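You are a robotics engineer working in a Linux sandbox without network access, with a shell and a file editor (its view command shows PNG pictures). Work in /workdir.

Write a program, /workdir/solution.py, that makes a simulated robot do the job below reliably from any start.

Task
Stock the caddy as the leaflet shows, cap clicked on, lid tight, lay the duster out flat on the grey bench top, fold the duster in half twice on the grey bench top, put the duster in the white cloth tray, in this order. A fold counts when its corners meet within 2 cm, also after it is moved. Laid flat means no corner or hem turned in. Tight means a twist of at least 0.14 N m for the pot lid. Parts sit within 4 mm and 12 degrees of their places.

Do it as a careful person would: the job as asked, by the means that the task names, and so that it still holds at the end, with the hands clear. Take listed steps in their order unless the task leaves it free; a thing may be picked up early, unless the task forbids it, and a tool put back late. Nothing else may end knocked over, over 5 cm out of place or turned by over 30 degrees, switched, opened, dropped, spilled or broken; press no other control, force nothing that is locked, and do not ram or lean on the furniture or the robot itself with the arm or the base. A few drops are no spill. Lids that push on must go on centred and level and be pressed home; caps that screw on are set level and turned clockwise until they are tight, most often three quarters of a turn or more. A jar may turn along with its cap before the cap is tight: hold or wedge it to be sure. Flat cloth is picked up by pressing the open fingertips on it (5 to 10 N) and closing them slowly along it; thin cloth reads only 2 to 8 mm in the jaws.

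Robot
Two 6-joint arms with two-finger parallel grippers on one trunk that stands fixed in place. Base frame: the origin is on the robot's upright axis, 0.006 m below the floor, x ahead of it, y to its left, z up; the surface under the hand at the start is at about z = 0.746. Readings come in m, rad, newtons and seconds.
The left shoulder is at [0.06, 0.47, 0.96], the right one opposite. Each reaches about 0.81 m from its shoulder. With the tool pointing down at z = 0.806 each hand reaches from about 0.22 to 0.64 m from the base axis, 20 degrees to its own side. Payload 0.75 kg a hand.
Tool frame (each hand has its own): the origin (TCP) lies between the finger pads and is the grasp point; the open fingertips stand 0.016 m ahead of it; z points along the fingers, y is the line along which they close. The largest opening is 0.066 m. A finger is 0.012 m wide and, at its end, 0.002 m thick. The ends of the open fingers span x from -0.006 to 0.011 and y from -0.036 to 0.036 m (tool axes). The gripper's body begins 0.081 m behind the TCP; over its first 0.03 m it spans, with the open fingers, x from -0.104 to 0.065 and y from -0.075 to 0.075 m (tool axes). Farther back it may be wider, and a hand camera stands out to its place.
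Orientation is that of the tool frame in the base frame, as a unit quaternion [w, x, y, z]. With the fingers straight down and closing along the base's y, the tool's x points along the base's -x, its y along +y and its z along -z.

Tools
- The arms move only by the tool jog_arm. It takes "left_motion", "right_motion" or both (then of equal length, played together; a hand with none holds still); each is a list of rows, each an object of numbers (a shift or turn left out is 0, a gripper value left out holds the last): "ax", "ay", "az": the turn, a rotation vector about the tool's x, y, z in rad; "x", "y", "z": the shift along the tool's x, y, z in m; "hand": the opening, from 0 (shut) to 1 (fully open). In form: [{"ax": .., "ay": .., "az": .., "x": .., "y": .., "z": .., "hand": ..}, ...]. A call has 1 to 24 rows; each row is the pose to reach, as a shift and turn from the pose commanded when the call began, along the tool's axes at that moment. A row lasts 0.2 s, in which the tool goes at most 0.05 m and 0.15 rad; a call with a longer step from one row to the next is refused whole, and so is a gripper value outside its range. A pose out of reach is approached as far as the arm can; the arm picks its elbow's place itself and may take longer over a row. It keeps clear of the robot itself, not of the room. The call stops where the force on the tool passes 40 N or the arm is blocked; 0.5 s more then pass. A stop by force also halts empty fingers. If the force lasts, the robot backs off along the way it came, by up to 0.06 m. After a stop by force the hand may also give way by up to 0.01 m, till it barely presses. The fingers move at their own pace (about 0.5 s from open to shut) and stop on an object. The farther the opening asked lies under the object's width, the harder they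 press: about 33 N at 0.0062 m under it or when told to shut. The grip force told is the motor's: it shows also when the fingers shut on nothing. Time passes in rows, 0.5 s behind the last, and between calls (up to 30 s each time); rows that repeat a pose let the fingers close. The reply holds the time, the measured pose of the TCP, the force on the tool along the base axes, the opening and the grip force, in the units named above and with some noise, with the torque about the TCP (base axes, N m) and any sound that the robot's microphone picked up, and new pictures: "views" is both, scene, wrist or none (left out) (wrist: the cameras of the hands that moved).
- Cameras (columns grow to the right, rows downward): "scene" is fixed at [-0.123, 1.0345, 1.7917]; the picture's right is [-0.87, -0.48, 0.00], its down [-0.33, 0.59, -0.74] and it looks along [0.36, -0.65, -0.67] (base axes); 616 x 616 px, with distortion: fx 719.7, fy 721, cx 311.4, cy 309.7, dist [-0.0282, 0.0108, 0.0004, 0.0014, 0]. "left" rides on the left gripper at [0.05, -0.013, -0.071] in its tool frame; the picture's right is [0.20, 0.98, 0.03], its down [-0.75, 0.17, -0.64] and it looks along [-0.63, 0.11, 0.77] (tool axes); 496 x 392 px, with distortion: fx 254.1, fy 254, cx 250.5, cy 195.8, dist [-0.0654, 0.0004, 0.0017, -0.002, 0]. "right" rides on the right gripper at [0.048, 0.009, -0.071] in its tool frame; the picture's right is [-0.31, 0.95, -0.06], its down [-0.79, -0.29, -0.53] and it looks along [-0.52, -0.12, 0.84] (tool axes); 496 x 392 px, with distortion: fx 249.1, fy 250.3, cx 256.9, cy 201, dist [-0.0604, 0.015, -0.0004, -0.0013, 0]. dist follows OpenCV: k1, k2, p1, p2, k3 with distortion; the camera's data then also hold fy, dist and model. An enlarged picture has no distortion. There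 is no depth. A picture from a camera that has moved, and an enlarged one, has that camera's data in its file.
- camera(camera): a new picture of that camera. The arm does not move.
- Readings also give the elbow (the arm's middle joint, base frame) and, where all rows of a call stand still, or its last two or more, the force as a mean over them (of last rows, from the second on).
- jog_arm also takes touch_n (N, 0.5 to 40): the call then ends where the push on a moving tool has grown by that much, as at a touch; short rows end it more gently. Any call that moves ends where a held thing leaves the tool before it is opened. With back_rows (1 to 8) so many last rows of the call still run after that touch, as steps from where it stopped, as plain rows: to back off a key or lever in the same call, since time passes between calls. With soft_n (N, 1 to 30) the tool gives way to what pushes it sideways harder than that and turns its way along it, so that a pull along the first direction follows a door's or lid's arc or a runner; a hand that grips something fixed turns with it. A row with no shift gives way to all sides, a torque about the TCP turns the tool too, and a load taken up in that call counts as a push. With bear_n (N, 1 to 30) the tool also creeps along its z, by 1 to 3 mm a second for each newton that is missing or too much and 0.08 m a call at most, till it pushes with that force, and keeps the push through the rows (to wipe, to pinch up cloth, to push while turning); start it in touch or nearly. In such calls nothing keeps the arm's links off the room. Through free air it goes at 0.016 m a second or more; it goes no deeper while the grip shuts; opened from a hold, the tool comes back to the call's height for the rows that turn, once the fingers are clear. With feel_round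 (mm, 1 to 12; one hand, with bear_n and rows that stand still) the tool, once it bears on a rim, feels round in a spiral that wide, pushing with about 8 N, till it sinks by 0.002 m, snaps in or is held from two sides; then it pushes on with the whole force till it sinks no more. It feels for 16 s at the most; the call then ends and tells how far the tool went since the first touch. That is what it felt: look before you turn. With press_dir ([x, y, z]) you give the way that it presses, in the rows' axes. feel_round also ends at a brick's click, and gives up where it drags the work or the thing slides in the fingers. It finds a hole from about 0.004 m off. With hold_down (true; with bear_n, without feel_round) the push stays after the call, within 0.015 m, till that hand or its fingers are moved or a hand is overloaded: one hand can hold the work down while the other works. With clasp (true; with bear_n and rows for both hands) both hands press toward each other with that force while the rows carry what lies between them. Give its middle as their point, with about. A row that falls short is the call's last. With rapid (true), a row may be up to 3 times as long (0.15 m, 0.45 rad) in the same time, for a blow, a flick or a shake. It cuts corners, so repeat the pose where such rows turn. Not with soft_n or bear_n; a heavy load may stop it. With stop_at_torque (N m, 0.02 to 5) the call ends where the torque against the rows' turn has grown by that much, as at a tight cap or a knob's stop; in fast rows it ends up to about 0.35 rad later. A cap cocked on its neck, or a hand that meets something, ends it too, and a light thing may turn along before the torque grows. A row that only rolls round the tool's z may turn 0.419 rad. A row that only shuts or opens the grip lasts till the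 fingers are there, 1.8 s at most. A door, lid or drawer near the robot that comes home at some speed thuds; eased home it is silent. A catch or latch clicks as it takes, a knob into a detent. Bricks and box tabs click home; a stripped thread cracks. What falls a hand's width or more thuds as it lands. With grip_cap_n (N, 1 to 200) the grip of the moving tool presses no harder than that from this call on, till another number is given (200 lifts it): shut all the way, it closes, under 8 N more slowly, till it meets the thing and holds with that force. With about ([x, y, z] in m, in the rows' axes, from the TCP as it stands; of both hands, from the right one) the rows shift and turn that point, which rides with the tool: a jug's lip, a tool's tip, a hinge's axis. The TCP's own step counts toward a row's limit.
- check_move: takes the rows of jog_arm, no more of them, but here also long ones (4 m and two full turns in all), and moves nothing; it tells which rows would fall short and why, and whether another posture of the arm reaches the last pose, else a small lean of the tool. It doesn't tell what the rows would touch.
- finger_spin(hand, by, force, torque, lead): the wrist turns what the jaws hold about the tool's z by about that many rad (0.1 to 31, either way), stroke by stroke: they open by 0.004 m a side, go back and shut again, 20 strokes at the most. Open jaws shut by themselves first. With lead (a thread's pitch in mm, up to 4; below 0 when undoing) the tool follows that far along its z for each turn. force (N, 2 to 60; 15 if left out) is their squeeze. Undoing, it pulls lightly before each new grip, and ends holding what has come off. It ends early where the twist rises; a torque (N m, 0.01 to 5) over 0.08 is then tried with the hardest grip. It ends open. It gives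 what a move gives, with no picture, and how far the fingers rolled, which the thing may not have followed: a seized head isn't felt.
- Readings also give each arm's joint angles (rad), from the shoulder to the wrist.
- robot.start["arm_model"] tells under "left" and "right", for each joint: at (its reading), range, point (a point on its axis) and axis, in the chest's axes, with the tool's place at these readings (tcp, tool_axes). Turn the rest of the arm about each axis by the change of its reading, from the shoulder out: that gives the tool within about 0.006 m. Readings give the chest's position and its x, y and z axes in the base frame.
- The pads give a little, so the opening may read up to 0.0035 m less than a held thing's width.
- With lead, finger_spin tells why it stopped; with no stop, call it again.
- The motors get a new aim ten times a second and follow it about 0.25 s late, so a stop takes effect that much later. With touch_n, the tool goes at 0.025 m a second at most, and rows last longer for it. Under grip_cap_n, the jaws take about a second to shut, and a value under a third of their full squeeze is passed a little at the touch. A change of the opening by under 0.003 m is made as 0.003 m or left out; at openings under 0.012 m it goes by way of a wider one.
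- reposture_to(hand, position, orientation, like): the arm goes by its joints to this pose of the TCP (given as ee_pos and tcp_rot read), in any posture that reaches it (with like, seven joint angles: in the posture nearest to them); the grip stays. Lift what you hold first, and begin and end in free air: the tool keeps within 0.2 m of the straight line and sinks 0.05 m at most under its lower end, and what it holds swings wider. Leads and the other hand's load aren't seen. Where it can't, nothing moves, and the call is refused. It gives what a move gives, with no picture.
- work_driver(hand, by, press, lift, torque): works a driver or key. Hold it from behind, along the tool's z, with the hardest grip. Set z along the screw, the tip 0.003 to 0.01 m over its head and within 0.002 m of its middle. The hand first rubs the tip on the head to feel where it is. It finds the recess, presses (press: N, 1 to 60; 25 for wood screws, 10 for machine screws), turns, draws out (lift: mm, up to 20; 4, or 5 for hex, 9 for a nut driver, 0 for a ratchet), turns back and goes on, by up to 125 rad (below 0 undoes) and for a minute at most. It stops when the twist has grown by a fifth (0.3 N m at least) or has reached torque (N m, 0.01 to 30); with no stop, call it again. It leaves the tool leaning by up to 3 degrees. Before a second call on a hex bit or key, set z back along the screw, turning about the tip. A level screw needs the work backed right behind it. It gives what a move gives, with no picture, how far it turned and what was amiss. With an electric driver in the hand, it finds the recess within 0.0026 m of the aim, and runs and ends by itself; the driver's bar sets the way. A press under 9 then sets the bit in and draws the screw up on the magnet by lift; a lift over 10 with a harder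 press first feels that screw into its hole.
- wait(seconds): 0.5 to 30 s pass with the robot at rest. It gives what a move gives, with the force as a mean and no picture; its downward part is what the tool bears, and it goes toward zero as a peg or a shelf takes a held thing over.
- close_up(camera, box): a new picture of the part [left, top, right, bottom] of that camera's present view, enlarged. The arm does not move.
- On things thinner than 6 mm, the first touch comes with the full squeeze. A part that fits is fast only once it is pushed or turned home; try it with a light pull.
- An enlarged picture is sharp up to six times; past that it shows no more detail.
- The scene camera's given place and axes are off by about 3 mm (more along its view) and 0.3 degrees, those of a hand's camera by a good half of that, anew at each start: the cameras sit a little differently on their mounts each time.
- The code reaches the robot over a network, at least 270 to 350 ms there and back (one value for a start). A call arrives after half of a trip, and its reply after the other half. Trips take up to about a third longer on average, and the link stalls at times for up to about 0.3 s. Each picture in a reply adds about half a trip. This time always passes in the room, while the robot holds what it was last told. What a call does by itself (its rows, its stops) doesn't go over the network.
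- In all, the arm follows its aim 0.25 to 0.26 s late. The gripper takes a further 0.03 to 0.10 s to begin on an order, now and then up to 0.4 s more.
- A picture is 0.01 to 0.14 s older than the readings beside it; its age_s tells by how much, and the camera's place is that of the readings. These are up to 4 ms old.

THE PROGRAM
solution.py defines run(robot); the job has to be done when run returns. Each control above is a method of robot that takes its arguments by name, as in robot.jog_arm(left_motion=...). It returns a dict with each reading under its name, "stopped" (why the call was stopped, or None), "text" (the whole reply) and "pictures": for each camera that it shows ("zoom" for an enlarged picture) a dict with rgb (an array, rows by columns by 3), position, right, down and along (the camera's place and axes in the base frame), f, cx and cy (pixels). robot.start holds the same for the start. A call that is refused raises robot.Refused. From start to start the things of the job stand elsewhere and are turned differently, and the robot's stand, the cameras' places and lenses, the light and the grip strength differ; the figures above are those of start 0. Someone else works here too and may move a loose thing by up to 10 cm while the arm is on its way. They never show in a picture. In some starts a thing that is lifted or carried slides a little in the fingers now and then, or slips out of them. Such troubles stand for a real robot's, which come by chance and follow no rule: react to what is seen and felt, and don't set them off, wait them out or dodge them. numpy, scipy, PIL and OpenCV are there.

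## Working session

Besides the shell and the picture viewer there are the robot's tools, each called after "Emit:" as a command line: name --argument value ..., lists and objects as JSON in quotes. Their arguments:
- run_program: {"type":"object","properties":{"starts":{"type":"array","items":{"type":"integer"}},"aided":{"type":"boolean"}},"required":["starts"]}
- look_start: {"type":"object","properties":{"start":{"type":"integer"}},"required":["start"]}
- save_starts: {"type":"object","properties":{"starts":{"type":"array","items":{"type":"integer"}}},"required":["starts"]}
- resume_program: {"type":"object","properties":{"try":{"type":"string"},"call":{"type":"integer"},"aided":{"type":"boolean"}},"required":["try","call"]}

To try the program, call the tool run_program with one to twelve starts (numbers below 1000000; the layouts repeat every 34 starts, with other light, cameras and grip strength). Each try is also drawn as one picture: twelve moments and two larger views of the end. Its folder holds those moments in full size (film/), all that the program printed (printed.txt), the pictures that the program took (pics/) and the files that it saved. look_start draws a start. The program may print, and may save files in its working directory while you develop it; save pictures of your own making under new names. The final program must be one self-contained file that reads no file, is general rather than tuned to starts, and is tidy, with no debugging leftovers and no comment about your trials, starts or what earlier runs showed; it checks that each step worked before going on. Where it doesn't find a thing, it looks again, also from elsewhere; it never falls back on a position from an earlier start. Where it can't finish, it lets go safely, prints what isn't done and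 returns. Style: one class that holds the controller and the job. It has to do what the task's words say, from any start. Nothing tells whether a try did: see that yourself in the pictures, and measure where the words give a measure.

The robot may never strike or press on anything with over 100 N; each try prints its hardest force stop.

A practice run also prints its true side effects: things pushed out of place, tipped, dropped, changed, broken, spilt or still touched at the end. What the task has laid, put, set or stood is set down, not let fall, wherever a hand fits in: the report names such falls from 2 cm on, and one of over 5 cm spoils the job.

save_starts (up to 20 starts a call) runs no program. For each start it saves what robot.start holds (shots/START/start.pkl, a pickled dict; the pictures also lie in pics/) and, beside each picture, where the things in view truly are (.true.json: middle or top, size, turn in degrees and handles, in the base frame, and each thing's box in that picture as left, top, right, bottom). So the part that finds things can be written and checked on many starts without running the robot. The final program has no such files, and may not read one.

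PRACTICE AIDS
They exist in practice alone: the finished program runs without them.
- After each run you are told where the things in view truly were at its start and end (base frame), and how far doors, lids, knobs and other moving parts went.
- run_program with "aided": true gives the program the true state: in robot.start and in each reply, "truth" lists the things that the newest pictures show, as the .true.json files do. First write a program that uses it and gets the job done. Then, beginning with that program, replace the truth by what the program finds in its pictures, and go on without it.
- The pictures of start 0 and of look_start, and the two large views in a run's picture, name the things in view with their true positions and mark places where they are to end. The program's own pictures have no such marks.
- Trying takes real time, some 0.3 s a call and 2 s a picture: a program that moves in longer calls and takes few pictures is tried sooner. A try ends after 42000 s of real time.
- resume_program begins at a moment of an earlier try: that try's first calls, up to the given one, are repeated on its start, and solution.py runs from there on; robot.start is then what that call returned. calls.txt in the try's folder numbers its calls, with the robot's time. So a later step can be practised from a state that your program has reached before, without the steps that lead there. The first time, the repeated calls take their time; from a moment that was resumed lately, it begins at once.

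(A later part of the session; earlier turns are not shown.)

```bash
cd /workdir && cat src/20_vision.py
```

```text
# ---------------------------------------------------------------- pictures

def camera_pose(picture):
    left, _, right = np.linalg.svd(np.array([picture["right"], picture["down"], picture["along"]]).T)
    return pose(left @ right, picture["position"])


def make_view(picture, frame, grey):
    """A picture freed of distortion and scaled so that the bench is about (1, 1, 1)."""
    lens = np.array([[picture["f"], 0, picture["cx"]],
                     [0, picture.get("fy", picture["f"]), picture["cy"]], [0, 0, 1]])
    image = np.ascontiguousarray(picture["rgb"])
    if "dist" in picture:
        image = cv2.undistort(image, lens, np.array(picture["dist"], float))
    image = cv2.GaussianBlur((image / grey).astype(np.float32), (0, 0), 0.8)
    return {"frame": frame, "eye": frame[:3, 3], "lens": lens, "image": image,
            "hsv": cv2.cvtColor(image, cv2.COLOR_RGB2HSV), "size": np.array(image.shape[1::-1])}


def project(view, points):
    seen = (np.asarray(points) - view["eye"]) @ view["frame"][:3, :3] @ view["lens"].T
    return seen[..., :2] / np.maximum(seen[..., 2:], 1e-6)


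def sight_lines(view, pixels):
    pixels = np.asarray(pixels, float)
    ones = np.ones(pixels.shape[:-1] + (1,))
    return np.concatenate([pixels, ones], -1) @ np.linalg.inv(view["lens"]).T @ view["frame"][:3, :3].T


def on_level(view, pixels, height):
    lines = sight_lines(view, pixels)
    return view["eye"] + lines * (height - view["eye"][2]) / np.minimum(lines[..., 2:], -1e-3)


def in_picture(view, pixels, margin=2):
    return ((pixels >= margin) & (pixels < view["size"] - margin)).all(-1)


def sample(image, pixels):
    """The image at an array of pixel positions; 0 outside of it."""
    count = pixels.size // 2
    table = np.resize(np.clip(pixels, -9, 9999).astype(np.float32), (count // 256 + 1, 256, 2))
    values = cv2.remap(image, table, None, cv2.INTER_LINEAR).reshape(-1, *image.shape[2:])
    return values[:count].reshape(pixels.shape[:-1] + image.shape[2:])


def tint(view, colour):
    """How well each pixel fits a colour, from 0 to 1."""
    if colour not in view:
        hue, saturation, value = cv2.split(view["hsv"])
        if colour == "black":
            share = ramp(value, 0.48, 0.34) * ramp(saturation * value, 0.14, 0.08)
        elif colour == "light":
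            share = 2 * np.clip(value * (1 - saturation) - 0.8, 0, 1)
        elif colour == "grey":
            share = ramp(value, 0.45, 0.62) * ramp(saturation, 0.2, 0.1)
        else:
            middle, spread, least = HUES[colour]
            share = (ramp(np.abs((hue - middle + 180) % 360 - 180), spread + 4, spread - 4)
                     * ramp(saturation, least - 0.07, least + 0.07) * ramp(saturation * value, 0.03, 0.08))
            if colour == "blue":
                share = share * saturation * value
                strong = share[share > 0.15]
                share = np.minimum(share / (np.percentile(strong, 80) if strong.size > 30 else 1.0), 1.2)
        view[colour] = share.astype(np.float32)
    return view[colour]


def level_grid(centre, half, cell):
    """Points on a level square; the first index runs along y, the second along x."""
    steps = np.arange(-round(half / cell), round(half / cell) + 1) * cell
    x, y = np.meshgrid(steps, steps)
    return np.stack([x, y, 0 * x], -1) + centre


def match_pattern(chart, grid, pattern, half, yaws, allowed=True):
    """For each yaw the best place of a level pattern in a chart: (score, pose), the best first."""
    local = level_grid(np.zeros(3), half, grid[0, 1, 0] - grid[0, 0, 0])
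    found = []
    for yaw in yaws:
        x, y, _ = np.moveaxis(local @ about_z(yaw), -1, 0)
        weights = pattern(x, y).astype(np.float32)
        score = cv2.filter2D(chart.astype(np.float32), -1, weights / weights[weights > 0].sum(),
                             borderType=cv2.BORDER_CONSTANT)
        best = np.unravel_index((score + 9 * allowed).argmax(), score.shape)
        found.append((score[best], pose(about_z(yaw), grid[best])))
    return sorted(found, key=lambda entry: -entry[0])


def outside_box(x, y, size):
    return np.maximum(np.abs(x) - size[0] / 2, np.abs(y) - size[1] / 2)


def caddy_pattern(x, y):
    out = outside_box(x, y, CADDY_SIZE)
    holes = np.any([np.hypot(x - a, y - b) < r for a, b, r in HOLES.values()], 0)
    return np.where(holes, -2.0, np.where(out < 0, 1.0, -0.8 * (out < 0.012)))


def slab_pattern(x, y, size):
    out = outside_box(x, y, size)
    return np.where(out < 0, 1.0, -1.0 * (out < 0.2 * min(size[:2])))


def line_outline(start, end, colour, step=0.002):
    parts = np.linspace(0.04, 0.96, max(2, int(length(end - start) / step)))[:, None]
    return start + parts * (end - start), np.tile(unit(end - start), (len(parts), 1)), colour


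def arc_outline(centre, radius, start, end, colour, step=0.002):
    angles = np.linspace(start, end, max(4, int(abs(end - start) * radius / step)), endpoint=False)
    return centre + radius * heading(angles), heading(angles + np.sign(end - start) * np.pi / 2), colour


def frame_outline(corners, colour):
    return [line_outline(corners[i], corners[(i - 1) % 4], colour, 0.004) for i in range(4)]


def caddy_outline(eye):
    """Edges are given as points, directions and the colour that the eye sees on their left."""
    return ([arc_outline(np.array([x, y, CADDY_SIZE[2]]), r, 2 * np.pi, 0, "blue", 0.0025)
             for x, y, r in HOLES.values()] + frame_outline(box_corners(CADDY_SIZE), "blue"))


def band_outline(bands, eye):
    """The borders of coloured bands round the z axis, as they are seen from the eye."""
    edges = []
    for radius, low, high, colour, low_face, high_face in bands:
        front = bearing(eye)
        half = np.arccos(min(1.0, radius / (np.hypot(eye[0], eye[1]) + 1e-9)))
        left, right = front - half, front + half
        wall = half > 0.1 and high > low
        if wall:
            edges.append(line_outline(radius * heading(right) + low * UP, radius * heading(right) + high * UP, colour))
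            edges.append(line_outline(radius * heading(left) + high * UP, radius * heading(left) + low * UP, colour))
        if high_face and eye[2] > high:
            edges.append(arc_outline(high * UP, radius, right, (left if wall else right) + 2 * np.pi, colour))
        elif wall:
            edges.append(arc_outline(high * UP, radius, right, left, colour))
        if low_face and eye[2] < low:
            edges.append(arc_outline(low * UP, radius, left, right - 2 * np.pi, colour))
        elif wall:
            edges.append(arc_outline(low * UP, radius, left, right, colour))
    return edges


def outline_of(name):
    """The function that gives a thing's edges for a place of the eye."""
    if name in BANDS:
        return lambda eye: band_outline(BANDS[name], eye)
    if name == "caddy":
        return caddy_outline
    if name == "leaflet":
        board = np.array([EX, unit(LEAFLET_RISE), 0 * UP])
        edges = (frame_outline((box_corners((0.138, 0.069, 0)) + [0.13, 0.0655, 0]) @ board, "blue") * 2
                 + frame_outline(box_corners((LEAFLET_WIDTH, length(LEAFLET_RISE), 0)) @ board
                                 + LEAFLET_RISE / 2, "any"))
    elif name == "tray":
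        edges = frame_outline(box_corners(TRAY_SIZE), "light")
    else:
        edges = frame_outline(box_corners(REST_SIZE), "wood")
    return lambda eye: edges


def likely_poses(view, outline, centres, yaws, gap):
    """The poses, the best first, at which an outline has its colours inside and not outside."""
    tiles = np.unique(np.round(centres[:, 0] / 0.1) * 1000 + np.round(centres[:, 1] / 0.1), return_inverse=True)[1]
    found = []
    for tile, yaw in itertools.product(np.unique(tiles), yaws):
        spots, rotation = centres[tiles == tile], about_z(yaw)
        eye = (view["eye"] - spots.mean(0)) @ rotation
        edges = outline(eye)
        stride = max(1, sum(len(edge[0]) for edge in edges) // 45)
        scores = []
        for points, directions, colour in edges:
            across = gap * unit(np.cross(eye - points, directions))
            pixels = [project(view, spots[:, None] + side[::stride] @ rotation.T)
                      for side in (points + across, points - across)]
            inner, outer = (sample(view["image"] if colour == "any" else tint(view, colour), side) for side in pixels)
            step = 3 * length(inner - outer) if colour == "any" else inner - outer
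            scores.append(np.clip(step * (3 if colour in ("light", "blue") else 1), -1, 1)
                          * in_picture(view, pixels[0]) * in_picture(view, pixels[1]))
        score = np.hstack(scores).mean(1) if scores else np.zeros(1)
        found.append((score.max(), pose(rotation, spots[score.argmax()])))
    distinct = []
    for score, frame in sorted(found, key=lambda entry: -entry[0])[:200]:
        if all(length(frame[:3, 3] - other[:3, 3]) > 0.025 for _, other in distinct):
            distinct.append((score, frame))
    return distinct


def trace_edges(view, frame, edges, reach):
    """Look across each model edge for the true one.

    Gives the model points, the normals of the planes through the eye and the
    edges found, and a weight that is 0 where nothing was found.
    """
    local = np.vstack([edge[0] for edge in edges])
    colours = np.concatenate([[edge[2]] * len(edge[0]) for edge in edges])
    points = carry(frame, local)
    pixels = project(view, points)
    along = unit(project(view, points + 1e-4 * np.vstack([edge[1] for edge in edges]) @ frame[:3, :3].T) - pixels)
    outward = np.stack([-along[:, 1], along[:, 0]], -1)
    span = max(2.5, reach * view["lens"][0, 0] / np.median(length(points - view["eye"])))
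    step = max(0.5, span / 30)
    gap = max(1, round(2.0 / step))
    count = int(span / step)
    offsets = np.arange(-count - gap, count + gap + 1) * step
    across = pixels[:, None] + offsets[:, None] * outward[:, None]
    slope = length(np.gradient(sample(view["image"], across), axis=1))[:, gap:-gap] / min(step, 1.0)
    score = np.sqrt(slope)
    for colour in set(colours) - {"any"}:
        share = sample(tint(view, colour), across[colours == colour])
        score[colours == colour] *= ramp(share[:, :-2 * gap] - share[:, 2 * gap:], 0.03, 0.5)
    offsets = offsets[gap:-gap]
    best = (score * (1 - 0.4 * (offsets / span) ** 2)).argmax(1)
    rows = np.arange(len(best))
    near = slope * (np.abs(offsets - offsets[best][:, None]) <= max(2.5, step))
    near = np.maximum(near - 0.6 * near.max(1, keepdims=True), 1e-12)
    found = pixels + outward * ((near * offsets).sum(1) / near.sum(1))[:, None]
    weight = ramp(score[rows, best], 0.08, 0.16) * in_picture(view, found, 4)
    planes = unit(np.cross(sight_lines(view, found), sight_lines(view, found + along)))
    return local, planes, weight


def fit_pose(views, outline, start, spread, reaches, pivot=(0.0, 0.0, 0.0), noise=0.001):
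    """Fit a thing's pose to its edges in some views.

    spread tells how far the pose may be from start: three turns about the pivot
    and three shifts, in the thing's own axes.  Gives the pose, for each view the
    share of the outline that was found, and the information matrix.
    """
    six, spread = np.zeros(6), np.maximum(spread, 1e-6)
    to_pivot = pose(np.eye(3), pivot)
    frame, shares, information = start, [0.0] * len(views), np.eye(6)
    for reach in reaches:
        traces = []
        for index, view in enumerate(views):
            edges = outline(carry(inverse(frame), view["eye"]))
            if edges:
                traces.append((index, view, *trace_edges(view, frame, edges, reach)))
        for _ in range(4):
            information, pull = np.diag(spread ** -2.0), -six / spread ** 2
            for index, view, local, planes, weight in traces:
                error = ((carry(frame, local) - view["eye"]) * planes).sum(1)
                pixel = length(frame[:3, 3] - view["eye"]) / view["lens"][0, 0]
                shares[index] = np.mean((weight > 0.3) & (np.abs(error) < 0.0005 + 0.7 * pixel))
                weight = weight / (1 + (error / (0.3 * reach + 0.3 * pixel)) ** 2) ** 2 / noise ** 2
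                normals = planes @ frame[:3, :3]
                rates = np.hstack([np.cross(local - pivot, normals), normals])
                information += rates.T @ (rates * weight[:, None])
                pull -= rates.T @ (weight * error)
            six = six + np.linalg.solve(information, pull)
            frame = start @ to_pivot @ nudge(six) @ inverse(to_pivot)
    return frame, np.array(shares), information


def align_caddy(view, guess):
    """The caddy's pose in a view whose own orientation may be some degrees off."""
    chart = cv2.resize(np.minimum(tint(view, "blue"), 1), None, fx=0.25, fy=0.25, interpolation=cv2.INTER_AREA)
    pixels = np.stack(np.meshgrid(np.arange(chart.shape[1]), np.arange(chart.shape[0])), -1) * 4 + 1.5
    middle = carry(guess, CADDY_SIZE[2] * UP) - view["eye"]
    centred = hinge(swing(middle, sight_lines(view, view["size"] / 2)), view["eye"])
    lines, pad, trials = sight_lines(view, pixels), 60, []
    for roll, nearer in itertools.product(np.arange(-4, 5) * 0.045, (-0.02, 0.0, 0.02)):
        frame = centred @ hinge(turn(unit(middle) * roll), view["eye"]) @ shifted(guess, unit(middle) * nearer)
        eye, local = carry(inverse(frame), view["eye"]), lines @ frame[:3, :3]
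        spots = eye + local * (CADDY_SIZE[2] - eye[2]) / np.minimum(local[..., 2:], -1e-3)
        weights = caddy_pattern(spots[..., 0], spots[..., 1]).astype(np.float32)
        _, score, _, corner = cv2.minMaxLoc(cv2.matchTemplate(np.pad(chart - 0.4, pad), weights, cv2.TM_CCORR))
        ends = sight_lines(view, [view["size"] / 2, view["size"] / 2 + 4 * (np.array(corner) - pad)])
        trials.append((score, hinge(swing(*ends), view["eye"]) @ frame))
    start = max(trials, key=lambda trial: trial[0])[1]
    return fit_pose([view], caddy_outline, start, [0.05] * 3 + [0.02] * 3,
                    (0.006, 0.004, 0.003, 0.002, 0.001, 0.0005), noise=0.0002)
```

```bash
cd /workdir && cat src/30_control.py src/35_plan.py
```

```text
class Job:
    """The controller of both arms and the job that they do."""

    def __init__(self, robot):
        self.robot = robot
        self.now = dict(robot.start)
        pictures = robot.start["pictures"]
        self.wide = dict(pictures)
        self.grey = {name: np.full(3, 155.0) for name in pictures}
        self.scene_frame = camera_pose(pictures["scene"])
        self.q = {hand: self.read_joints(hand) for hand in HANDS}
        self.aim = {hand: self.q[hand] - GRAVITY_LAG for hand in HANDS}
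        self.sag = {hand: GRAVITY_LAG for hand in HANDS}
        self.stand = {hand: np.eye(4) for hand in HANDS}
        self.zero = {hand: np.zeros(6) for hand in HANDS}
        self.mount = {hand: inverse(self.tool(hand)) @ camera_pose(pictures[hand]) for hand in HANDS}
        self.told_mount = dict(self.mount)
        self.level = BENCH_HEIGHT
        self.place = {}
        self.held = {hand: None for hand in HANDS}
        self.stocked = set()

    # ------------------------------------------------------------ readings

    def call(self, control, **arguments):
        reply = getattr(self.robot, control)(**arguments)
        self.now.update(reply)
        for hand in HANDS:
            if hand + "_ee_pos" in reply:
                self.q[hand] = self.read_joints(hand)
        return reply

    def read_joints(self, hand):
        """The joint readings, sharpened by the tool's position, which is told more finely."""
        q = np.array(self.now[hand + "_joint angles"])[JOINTS]
        rates = point_rates(hand, q)
        miss = np.array(self.now[hand + "_ee_pos"]) - forward(hand, q)[:3, 3]
        return q + rates.T @ np.linalg.solve(rates @ rates.T + 0.1 * np.eye(3), miss)

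    @staticmethod
    def sharpen(hand, q, tool):
        """The joint readings near q that give this reading of the tool's pose."""
        weights = np.repeat([0.3, 1.0], 3)
        here = inverse(forward(hand, q))
        rates = np.array([six_of(here @ forward(hand, q + 1e-5 * step)) for step in np.eye(6)]) * weights / 1e-5
        return q + np.linalg.solve(rates @ rates.T + 1e-4 * np.eye(6), rates @ (six_of(here @ tool) * weights))

    def tool(self, hand, q=None):
        """Where the tool truly is, now or at these joint readings."""
        return self.stand[hand] @ forward(hand, (self.q[hand] if q is None else q) + self.zero[hand])

    def posture(self, hand, tool):
        """The joint readings at which the tool truly has this pose."""
        return backward(hand, inverse(self.stand[hand]) @ tool) - self.zero[hand]

    def width(self, hand):
        return self.now[hand + "_grip_width"]

    def force(self, hand):
        return np.array(self.now[hand + "_wrist_force"])

    # ------------------------------------------------------------ motion

    def lead(self, hand, path):
        """Aims that run ahead of a joint path by what friction will hold each joint back."""
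        path = np.array(path)
        lag = np.clip(self.q[hand] - self.aim[hand] - self.sag[hand], -FRICTION_LAG, FRICTION_LAG)
        anchor, aims = self.q[hand].copy(), []
        for q in path:
            moved = np.abs(q - anchor) > 0.001
            lag = np.where(moved, np.sign(anchor - q) * FRICTION_LAG, lag)
            anchor = np.where(moved, q, anchor)
            aims.append(q - lag - self.sag[hand])
        return np.array(aims)

    def play(self, aims, widths=None, **options):
        """Send joint aims for one or both arms as rows; gives the last reply."""
        count = max(len(path) for path in aims.values())
        frames = {hand: [forward(hand, q) for q in [self.aim[hand], *path] + [path[-1]] * (count - len(path))]
                  for hand, path in aims.items()}
        rows = {hand: [] for hand in aims}
        for i in range(count):
            steps = [six_of(inverse(path[i]) @ path[i + 1]) for path in frames.values()]
            pieces = int(max(max(length(step[:3]) / 0.148, length(step[3:]) / 0.049) for step in steps)) + 1
            for hand, path in frames.items():
                opening = (widths or {}).get(hand)
                opening = opening if opening is None else np.broadcast_to(opening, count)[i]
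                rows[hand] += [(between(path[i], path[i + 1], (k + 1) / pieces), opening) for k in range(pieces)]
        origin = {hand: path[0] for hand, path in frames.items()}
        total = len(next(iter(rows.values())))
        for chunk in np.array_split(np.arange(total), -(-total // 24)):
            motions = {}
            for hand in aims:
                motions[hand + "_motion"] = [self.row(inverse(origin[hand]) @ rows[hand][i][0], rows[hand][i][1])
                                             for i in chunk]
                origin[hand] = rows[hand][chunk[-1]][0]
            reply = self.call("jog_arm", **motions, **options)
            reply["whole"] = not reply["stopped"] and "out of reach" not in reply["text"]
            if not reply["whole"]:
                break
        for hand, path in aims.items():
            self.aim[hand] = np.array(path[-1])
            if not reply["whole"] or "bear_n" in options or "soft_n" in options:
                self.lose_aim(hand)
        return reply

    def lose_aim(self, hand):
        """The robot has changed its command by itself: guess it from the readings."""
        self.aim[hand], self.sag[hand] = self.q[hand] - GRAVITY_LAG, GRAVITY_LAG

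    @staticmethod
    def row(step, opening=None):
        row = dict(zip(("ax", "ay", "az", "x", "y", "z"), map(float, six_of(step))))
        if opening is not None:
            row["hand"] = float(np.clip(opening / OPENING, 0, 1))
        return row

    def follow(self, paths, widths=None, **options):
        """Move one or both arms along joint paths."""
        if any(q[1] > JOINT_HIGH[1] + 0.06 or q[2] < JOINT_LOW[2] - 0.15 for path in paths.values() for q in path):
            raise RuntimeError("a way leads out of reach")
        reply = self.play({hand: self.lead(hand, path) for hand, path in paths.items()}, widths, **options)
        if reply["whole"] and "bear_n" not in options and "soft_n" not in options:
            for hand, path in paths.items():
                miss = self.q[hand] - path[-1]
                self.sag[hand] = self.sag[hand] + np.clip(miss - 0.6 * np.clip(miss, -0.006, 0.006), -0.03, 0.03)
        return reply

    @staticmethod
    def eased(rows):
        """The parts of a way that its rows reach, with a soft start and end."""
        steps = np.r_[0.5, np.ones(max(0, int(np.ceil(rows - 1.25)))), 0.55, 0.2]
        return np.cumsum(steps) / steps.sum()

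    def joint_path(self, hand, start, end, step=0.045):
        frames = [forward(hand, q) for q in np.linspace(start, end, 7)]
        moves = np.array([six_of(inverse(a) @ b) for a, b in zip(frames, frames[1:])])
        rows = max(6 * length(moves[:, :3]).max() / 0.14, 6 * length(moves[:, 3:]).max() / step,
                   np.abs(end - start).max() / 0.25)
        return [start + part * (end - start) for part in self.eased(rows)]

    def straight_path(self, hand, start, end, step=0.02):
        move = six_of(inverse(start) @ end)
        rows = max(length(move[:3]) / 0.12, length(move[3:]) / step)
        return [self.posture(hand, between(start, end, part)) for part in self.eased(rows)]

    def swing_to(self, goals):
        return self.follow({hand: self.joint_path(hand, self.q[hand], q) for hand, q in goals.items()})

    def slide(self, hand, goal, step=0.02, width=None, **options):
        return self.follow({hand: self.straight_path(hand, self.tool(hand), goal, step)}, {hand: width}, **options)

    def settle(self, hand, goal, point=(0.0, 0.0, 0.0), within=0.0006, tries=6):
        """Work a point of the tool onto its goal, learning each joint's friction on the way."""
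        for attempt in range(tries):
            tool, before = self.tool(hand), self.q[hand]
            miss = carry(goal, point) - carry(tool, point)
            askew = length(turn_vector(tool[:3, :3].T @ goal[:3, :3])) > 15 * within and attempt < 2
            if length(miss * [1, 1, 0.5]) < within and not askew:
                break
            change = self.posture(hand, goal) - before
            change[3:] *= askew & (np.abs(change[3:]) > 0.003)
            rates = point_rates(hand, before + self.zero[hand], point)
            change[:3] = np.linalg.solve(rates[:, :3].T @ rates[:, :3] + 2e-4 * np.eye(3),
                                         rates[:, :3].T @ (miss - rates[:, 3:] @ change[3:]))
            self.follow({hand: [before + change]})

    # ------------------------------------------------------------ keeping clear

    def clearance(self, hand, q, width=OPENING, skip=(), load=None):
        """How near an arm and its load come to the bench and the things on it."""
        tool = self.tool(hand, q)
        points = carry(tool, hand_points(width))
        load = load or self.held[hand]
        if load:
            points = np.vstack([points, carry(tool @ load[1], body_points(load[0]))])
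            skip = (*skip, load[0])
        forearm = self.arm_spine(hand, q)[8:14]
        girth = np.r_[np.zeros(len(points)), np.full(len(forearm), 0.04)]
        points = np.vstack([points, forearm[:, :3]])
        gaps = [distance_to(name, frame, points) for name, frame in self.place.items() if name not in skip]
        if "bench" not in skip:
            gaps.append(points[:, 2] - self.level)
        return (np.min(gaps, 0) - girth).min()

    def arm_gap(self, postures):
        left, right = (self.arm_spine(hand, postures[hand]) for hand in HANDS)
        return (length(left[:, None, :3] - right[:, :3]) - left[:, 3:] - right[:, 3]).min()

    def route(self, hand, goal):
        """A joint path to a posture: straight if that is clear, else by way of raised ones."""
        start = self.q[hand]
        wanted = min(0.04, 0.8 * self.clearance(hand, start), 0.8 * self.clearance(hand, goal))

        def raised(q, height, drawn):
            tool = self.tool(hand, q)
            back = unit(flat(SHOULDER[hand] - tool[:3, 3])) * drawn
            lifted = shifted(tool, max(0.0, self.level + height - tool[2, 3]) * UP + back)
            return np.clip(self.posture(hand, lifted), JOINT_LOW, JOINT_HIGH)

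        detours = [[]] + [[raised(start, height, 0.0), raised((start + goal) / 2, height, drawn),
                           raised(goal, height, 0.0)] for drawn in (0.0, 0.12) for height in (0.2, 0.28, 0.36)]
        options = []
        for detour in detours:
            stops = [start, *detour, goal]
            path = [q for a, b in zip(stops, stops[1:]) if np.abs(a - b).max() > 0.003
                    for q in self.joint_path(hand, a, b)] or [goal]
            options.append((min(self.clearance(hand, q) for q in path), path))
            if options[-1][0] >= wanted:
                break
        return max(options, key=lambda option: option[0])[1]

    def make_room(self, hand, postures, watch=None):
        """Take the other arm away if it is near these postures or hides the points to watch."""
        other = OTHER[hand]
        near = min(self.arm_gap({hand: q, other: self.q[other]}) for q in postures) < 0.04
        if near or (watch is not None and self.hidden(other, self.q[other], watch) > 0):
            spines = np.vstack([self.arm_spine(hand, q)[:, :3] for q in postures])
            self.follow({other: self.route(other, self.resting_posture(other, watch, spines))})

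    def travel(self, hand, goal, width=None):
        path = self.route(hand, goal)
        self.make_room(hand, path)
        return self.follow({hand: path}, {hand: width})

    def within_reach(self, hand, rotation, tips, level_jaws=False):
        """The pose with the fingertips at a place, leaned outward as far as the arm needs it."""
        tool = pose(rotation, tips - rotation @ TIPS)
        axis = np.cross(unit(flat(tips - SHOULDER[hand])), UP)
        if level_jaws:
            axis = rotation[:, 1] * np.sign(rotation[:, 1] @ axis)

        def strained(lean):
            q = self.posture(hand, hinge(turn(axis * lean), tips) @ tool)
            return q[1] > JOINT_HIGH[1] - 0.02 or q[2] < 0.68 or q[4] > 1.85

        lean = 0.0
        if strained(lean):
            for step in 0.6 * 0.5 ** np.arange(9):
                lean += step * strained(lean + step)
        return hinge(turn(axis * lean), tips) @ tool
```

```bash
cd /workdir && cat src/40_look.py src/50_find.py src/60_stock.py
```

```text
    # ------------------------------------------------------------ cameras

    def camera_frame(self, camera):
        return self.scene_frame if camera == "scene" else self.tool(camera) @ self.mount[camera]

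    def wide_pixels(self, camera, points, frame=None):
        """Where points show in a camera's plain picture."""
        wide = self.wide[camera]
        seen = carry(inverse(self.camera_frame(camera) if frame is None else frame), points)
        slopes = np.clip(seen[:, :2] / np.maximum(seen[:, 2:], 1e-3), -1.5, 1.5)
        slopes *= 1 + wide.get("dist", [0.0])[0] * (slopes ** 2).sum(1, keepdims=True)
        return slopes * wide["f"] + [wide["cx"], wide["cy"]]

    def look(self, camera, points=None, margin=6):
        """A new view of a camera: all of it, or enlarged on some points."""
        if points is None:
            picture = self.call("camera", camera=camera)["pictures"][camera]
        else:
            size = np.array(self.wide[camera]["rgb"].shape[1::-1])
            pixels = np.clip(self.wide_pixels(camera, points), 0, size)
            half = np.clip(np.ptp(pixels, axis=0) / 2 + margin, size / 12, size / 2 - 1)
            middle = np.clip((pixels.min(0) + pixels.max(0)) / 2, half, size - 1 - half)
            box = [int(value) for value in np.r_[middle - half, middle + half]]
            picture = self.call("close_up", camera=camera, box=box)["pictures"]["zoom"]
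        if camera == "scene":
            return make_view(picture, self.scene_frame, self.grey[camera])
        tool = camera_pose(picture) @ inverse(self.told_mount[camera])
        self.q[camera] = self.sharpen(camera, self.q[camera], tool)
        return make_view(picture, self.camera_frame(camera), self.grey[camera])

    def balance(self, camera, centre):
        """Take a camera's white balance from the bench round a place."""
        view = make_view(self.wide[camera], camera_pose(self.wide[camera]), np.ones(3))
        colours = sample(view["image"], project(view, level_grid(centre, 0.25, 0.01))).reshape(-1, 3)
        value = colours.mean(1)
        plain = colours[(value > 0.55 * np.percentile(value, 85)) & (np.ptp(colours, axis=1) < 0.38 * value)]
        if len(plain) > 50:
            self.grey[camera] = np.median(plain, 0)

    def gaze(self, hand):
        """The direction, in tool axes, in which the hand's camera sees past the fingers."""
        tips = unit(TIP * UP - self.mount[hand][:3, 3])
        return about_y(0.2) @ unit(tips * [1, 0, 1])

    def viewing_pose(self, hand, target, rotation, distance):
        return pose(rotation, target - rotation @ (self.gaze(hand) * distance + self.mount[hand][:3, 3]))

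    def arm_spine(self, hand, q):
        """Points along an arm, with the radius that it has there."""
        elbow, tool = arm_frames(hand, q + self.zero[hand])
        wrist, body = carry(tool, [[0, 0, -HAND_LENGTH], [-0.02, 0, -0.1]])
        links = [(SHOULDER[hand] - 0.12 * UP, elbow, 0.06), (elbow, wrist, 0.055), (wrist, body, 0.09),
                 (body, tool[:3, 3], 0.045)]
        return np.vstack([np.c_[np.linspace(a, b, 7), np.full(7, radius)] for a, b, radius in links])

    def hidden(self, hand, q, points):
        """The share of some points that an arm would hide from the scene camera."""
        spine = self.arm_spine(hand, q)
        gaps = segment_gap(spine[:, None, :3], self.scene_frame[:3, 3], np.asarray(points)[None])
        return (gaps < spine[:, 3:]).any(0).mean()

    def resting_posture(self, hand, points=None, away_from=None):
        """A raised posture near the present one that hides little and leaves room for the other arm."""
        options = []
        for inward, reach in itertools.product(np.arange(-1.75, 0.6, 0.25), (0.22, 0.34, 0.46)):
            way = SENSE[hand] * inward
            q = backward(hand, pose(pointing_down(way), SHOULDER[hand] + reach * heading(way) + 0.11 * UP))
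            cost = 0.02 * np.abs(q - self.q[hand])[:3].sum()
            if points is not None:
                cost += self.hidden(hand, q, points)
            if away_from is not None:
                spine = self.arm_spine(hand, q)
                cost += 20 * max(0.0, 0.2 - (length(spine[:, None, :3] - away_from).min(1) - spine[:, 3]).min())
            options.append((cost, q))
        return min(options, key=lambda option: option[0])[1]

    # ------------------------------------------------------------ calibration

    def caddy_corners(self, frame=None, margin=0.0):
        frame = self.place["caddy"] if frame is None else frame
        return carry(frame, box_corners(np.array(CADDY_SIZE) + [2 * margin, 2 * margin, 0]))

    def search_caddy(self, camera):
        """The caddy's pose as a camera sees it, with the fit's information, or None."""
        view = self.look(camera)
        grid = level_grid(np.array([0.45, 0.0, self.level + CADDY_SIZE[2]]), 0.9, 0.004)[:, 90:-90]
        chart = sample(np.minimum(tint(view, "blue"), 1), project(view, grid))
        tried = []
        for _, top in match_pattern(chart, grid, caddy_pattern, 0.125, np.arange(72) * np.pi / 36):
            guess = shifted(top, -CADDY_SIZE[2] * UP)
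            if any(np.abs(self.caddy_corners(guess) - corners).max() < 0.05 for corners in tried):
                continue
            tried.append(self.caddy_corners(guess))
            frame, shares, information = align_caddy(self.look(camera, self.caddy_corners(guess, 0.015)), guess)
            if shares[0] > 0.55 and frame[2, 2] > 0.98:
                return frame, information
            if len(tried) == 4:
                break
        return None

    def find_caddy(self):
        """Find the caddy, and level the scene camera and take the bench's height by it."""
        area = level_grid(np.array([0.45, 0.1, self.level]), 0.5, 0.05)[:, 6:-5].reshape(-1, 3)
        for points in (area, area[area[:, 1] > 0.2], area[area[:, 1] < 0.2]):
            self.swing_to({hand: self.resting_posture(hand, points) for hand in HANDS})
            found = self.search_caddy("scene")
            if found:
                break
        else:
            raise RuntimeError("the caddy was not found")
        seen, information = inverse(self.scene_frame) @ found[0], found[1]
        told = camera_pose(self.wide["scene"])
        root = np.linalg.cholesky(information).T

        def unpack(x):
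            return told @ nudge(x[:6]), pose(about_z(bearing(found[0][:, 0]) + x[6]), found[0][:3, 3] + x[7:])

        def misfit(x):
            camera, caddy = unpack(x)
            return np.r_[root @ six_of(inverse(camera @ seen) @ caddy), x[:3] / 0.004, x[3:6] / 0.003]

        self.scene_frame, self.place["caddy"] = unpack(least_squares(misfit, np.zeros(10), x_scale=0.003).x)
        self.level = self.place["caddy"][2, 3]

    def calibration_postures(self, hand, count):
        """Raised postures, as unlike each other as can be, from which the hand sees the caddy."""
        random = np.random.default_rng(0)
        target = carry(self.place["caddy"], CADDY_SIZE[2] * UP)
        way, far = bearing(target - SHOULDER[hand]), length(flat(target - SHOULDER[hand]))
        blocker = self.arm_spine(OTHER[hand], self.q[OTHER[hand]])
        options = []
        for _ in range(2500):
            rotation = pointing_down(way + random.uniform(-1.7, 1.7), random.uniform(0, 1.2),
                                     way + random.uniform(-2.2, 2.2))
            tool = self.viewing_pose(hand, target, rotation, random.uniform(0.3, max(0.5, far - 0.2)))
            q = self.posture(hand, tool)
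            eye = carry(tool, self.mount[hand][:3, 3])
            if (joint_room(q) > 0.12 and abs(q[3]) < 1.3 and abs(q[5]) < 1.9 and unit(eye - target)[2] > 0.42
                    and self.clearance(hand, q) > 0.07 and tool[2, 3] > self.level + 0.21
                    and (segment_gap(blocker[:, :3], eye, target) > blocker[:, 3] + 0.05).all()):
                options.append(q)
        if len(options) < count:
            return []
        options = np.array(options)
        spread = options * [2.0, 2.0, 1.5, 1.0, 1.5, 0.8]
        chosen = [length(options - self.q[hand]).argmin()]
        while len(chosen) < count:
            chosen.append(length(spread[:, None] - spread[chosen]).min(1).argmax())
        tour = [chosen.pop(0)]
        while chosen:
            tour.append(chosen.pop(np.abs(options[chosen] - options[tour[-1]]).max(1).argmin()))
        return options[tour]

    def calibrate(self, hand):
        """Find how an arm stands, where its joints' zeros lie and how its camera sits."""
        mount, sightings = self.mount[hand], []
        spread = np.array([0.005, 0.005, 0.02, 0.008, 0.008, 0.004, 0.008, 0.008, 0.05, 0.04, 0.05,
                           0.002, 0.002, 0.002, 0.0015, 0.0015, 0.002])

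        def adopt(x):
            x = x * spread
            self.stand[hand] = shifted(hinge(turn(x[:3]), SHOULDER[hand]), x[3:6])
            self.zero[hand], self.mount[hand] = np.r_[0.0, x[6:11]], mount @ nudge(x[11:])

        def misfit(x):
            adopt(x)
            return np.concatenate([root @ six_of(inverse(self.tool(hand, q) @ self.mount[hand] @ seen) @ caddy)
                                   for q, seen, root, caddy in sightings] + [x])

        x = np.zeros(len(spread))
        for q in self.calibration_postures(hand, 7):
            self.travel(hand, q)
            view = self.look(hand, self.caddy_corners(), 14 if len(sightings) > 1 else 34)
            frame, shares, information = align_caddy(view, self.place["caddy"])
            self.note('calib', hand, shares, (frame - self.place["caddy"])[:3, 3] * 1000)  #D
            if shares[0] > 0.55:
                doubt = np.linalg.inv(information) + np.diag([5e-4] * 3 + [2e-4] * 3) ** 2
                sightings.append((self.q[hand], inverse(view["frame"]) @ frame,
                                  np.linalg.cholesky(np.linalg.inv(doubt)).T, self.place["caddy"]))
                x = least_squares(misfit, x, max_nfev=5).x
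                adopt(x)
        self.note('calibrated', hand, len(sightings), np.degrees(self.zero[hand]), x, np.abs(misfit(x)[:-17]).max(initial=0))  #D
        return len(sightings) >= 4


    # ------------------------------------------------------------ finding things

    def work_area(self, cell):
        spots = level_grid(np.array([0.48, 0.0, self.level]), 0.85, cell).reshape(-1, 3)
        reach = np.min([length(flat(spots - SHOULDER[hand])) for hand in HANDS], 0)
        return spots[(reach < 0.86) & (spots[:, 0] > 0.1)]

    def extent(self, name, frame=None, margin=0.0):
        """The corners of a box round a thing."""
        frame = self.place[name] if frame is None else frame
        if name == "leaflet":
            return carry(frame, box_corners((LEAFLET_WIDTH + 2 * margin, 0.146 + 2 * margin, 0.27)) + [0, 0.073, 0])
        size = BOXES[name] if name in BOXES else (2 * RADIUS[name], 2 * RADIUS[name], HEIGHT[name])
        return carry(frame, box_corners(np.array(size) + [2 * margin, 2 * margin, 0]))

    def on_leaflet(self, view, points):
        """Whether points show against the leaflet, whose prints look like the things."""
        if "leaflet" not in self.place:
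            return np.zeros(len(points), bool)
        local = inverse(self.place["leaflet"])
        eye, points = carry(local, view["eye"]), carry(local, points)
        normal = np.cross(EX, unit(LEAFLET_RISE))
        hits = eye + (points - eye) * (eye @ normal / np.maximum((eye - points) @ normal, 1e-6))[:, None]
        return (np.abs(hits[:, 0]) < LEAFLET_WIDTH / 2) & (hits[:, 2] > 0) & (points @ normal < 0.01)

    def guesses(self, name, view, centres):
        """Likely poses of a thing that stands on the bench."""
        outline = outline_of(name)
        if name == "leaflet":
            probe = np.array([0.03, -0.13, 0.06])
        else:
            probe = self.extent(name, np.eye(4))[0, 2] * (0.5 if name in ("can", "oil") else 1.0) * UP
            centres = centres[~self.on_leaflet(view, centres + probe)]
        colour = cv2.dilate(tint(view, outline(EX + UP)[0][2]), np.ones((3, 3) if name in BANDS else (25, 25)))
        centres = centres[sample(colour, project(view, centres + probe)) > 0.15]
        if not len(centres):
            return []
        if name in BANDS:
            return likely_poses(view, outline, centres, [0.0], 0.003)
        if name == "leaflet":
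            return likely_poses(view, outline, centres, np.arange(-2.5, -0.6, 0.1), 0.008)
        size = BOXES[name]
        grid = level_grid(centres.mean(0) + 0.8 * probe, np.abs(centres - centres.mean(0)).max() + size[0], 0.005)
        chart = sample(np.minimum(tint(view, outline(UP)[0][2]), 1), project(view, grid))
        chart *= ~self.on_leaflet(view, grid.reshape(-1, 3)).reshape(chart.shape)
        allowed, found = np.zeros(chart.shape, bool), []
        allowed[tuple(np.round((centres - grid[0, 0])[:, 1::-1] / 0.005).astype(int).T)] = True
        for _ in range(3):
            score, top = match_pattern(chart, grid, lambda x, y: slab_pattern(x, y, size), 0.7 * max(size) + 0.02,
                                       np.arange(0, np.pi, 0.1), allowed)[0]
            found.append((score, shifted(top, -0.8 * probe)))
            chart *= length(grid - top[:3, 3]) > 0.7 * max(size)
        return found

    def confirm(self, name, camera, guess, doubt=0.02):
        """Look closely where a thing is thought to stand; gives how well it fits, and its pose."""
        view = self.look(camera, self.extent(name, guess, doubt))
        found = self.guesses(name, view, level_grid(guess[:3, 3], doubt, 0.002 if name in BANDS else 0.005).reshape(-1, 3))
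        if not found:
            return 0.0, guess
        small = name in BANDS
        frame, shares, _ = fit_pose([view], outline_of(name), found[0][1], [0, 0, 0.1 * (not small), 0.01, 0.01, 0],
                                    (0.004, 0.002, 0.001) if small else (0.012, 0.007, 0.004))
        self.note('confirm', name, camera, found[0][0], shares[0], frame[:3, 3] * 1000, np.degrees(bearing(frame[:, 0])), self.miss(name, frame))  #D
        self.draw(view, outline_of(name), frame, name)  #D
        return (shares[0] if small else found[0][0]), frame

    def search(self, name, camera, view):
        """Look for a thing all over a view, and note its place if it is there."""
        best = (0.0, None)
        for score, guess in self.guesses(name, view, self.work_area(0.004 if name in BANDS else 0.008))[:4]:
            taken = [other for other, frame in self.place.items() if other != name and other != "rest"
                     and segment_gap(self.extent(other).mean(0), view["eye"], guess[:3, 3] + 0.013 * UP) < 0.022]
            if score > 0.25 and best[0] < 0.75 and not (name == "cap" and "can" in taken):
                best = max(best, self.confirm(name, camera, guess), key=lambda entry: entry[0])
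        if best[0] > (0.6 if name in BANDS else 0.3):
            self.place[name] = best[1]

    def survey(self, names):
        """Find things with the scene camera, moving the arms out of its way."""
        for name in names:
            self.place.pop(name, None)
        view = self.look("scene")
        for name in names:
            self.search(name, "scene", view)

    # ------------------------------------------------------------ picking and placing

    def ease(self, hand, tool, width, skip, load=None):
        """How good a pose is that is reached from above: the more, the better; None if it won't do."""
        q = self.posture(hand, tool)
        if joint_room(q) < 0:
            return None
        above = [self.posture(hand, shifted(tool, rise * UP)) for rise in (0.02, 0.045, 0.075)]
        gap = min(self.clearance(hand, p, width, (*skip, "bench"), load) for p in [q, *above])
        if gap < 0.001 or joint_room(above[-1]) < -0.02 or carry(tool, hand_points(width))[:, 2].min() < self.level + 0.001:
            return None
        return min(gap, 0.02) * 50 + min(joint_room(q), 0.2)

    def best_placing(self, hand, load, seat, skip):
        """The best tool pose that puts a held thing upright at a place: (ease, pose) or None."""
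        name, grip = load
        options = []
        upright = pose(np.eye(3), seat) @ inverse(grip)
        start = bearing(seat - SHOULDER[hand]) - bearing(np.cross(upright[:3, 1], UP))
        for yaw in np.arange(-8, 9) * 0.2:
            tool = hinge(about_z(start + yaw), seat) @ upright
            ease = self.ease(hand, tool, 2 * RADIUS[name] + 0.01, skip, load)
            if ease is not None:
                options.append((ease - 0.1 * abs(yaw), tool))
        return max(options, key=lambda option: option[0], default=None)

    def best_hold(self, hand, name, lean):
        spot = carry(self.place[name], GRIP_AT[name] * UP)
        options = []
        for yaw in np.arange(-8, 9) * 0.2:
            rotation = pointing_down(bearing(spot - SHOULDER[hand]) + yaw, lean)
            tool = pose(rotation, spot - rotation @ PADS)
            ease = self.ease(hand, tool, 2 * RADIUS[name] + 0.016, (name,))
            if ease is not None:
                options.append((ease - 0.1 * abs(yaw) - lean, tool))
        return max(options, key=lambda option: option[0], default=None)

    def set_jaws(self, hand, width, **options):
        return self.play({hand: [self.aim[hand]]}, {hand: width}, **options)

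    def hole(self, name, height=CADDY_FLOOR):
        return carry(self.place["caddy"], [*HOLES[name][:2], height])
```

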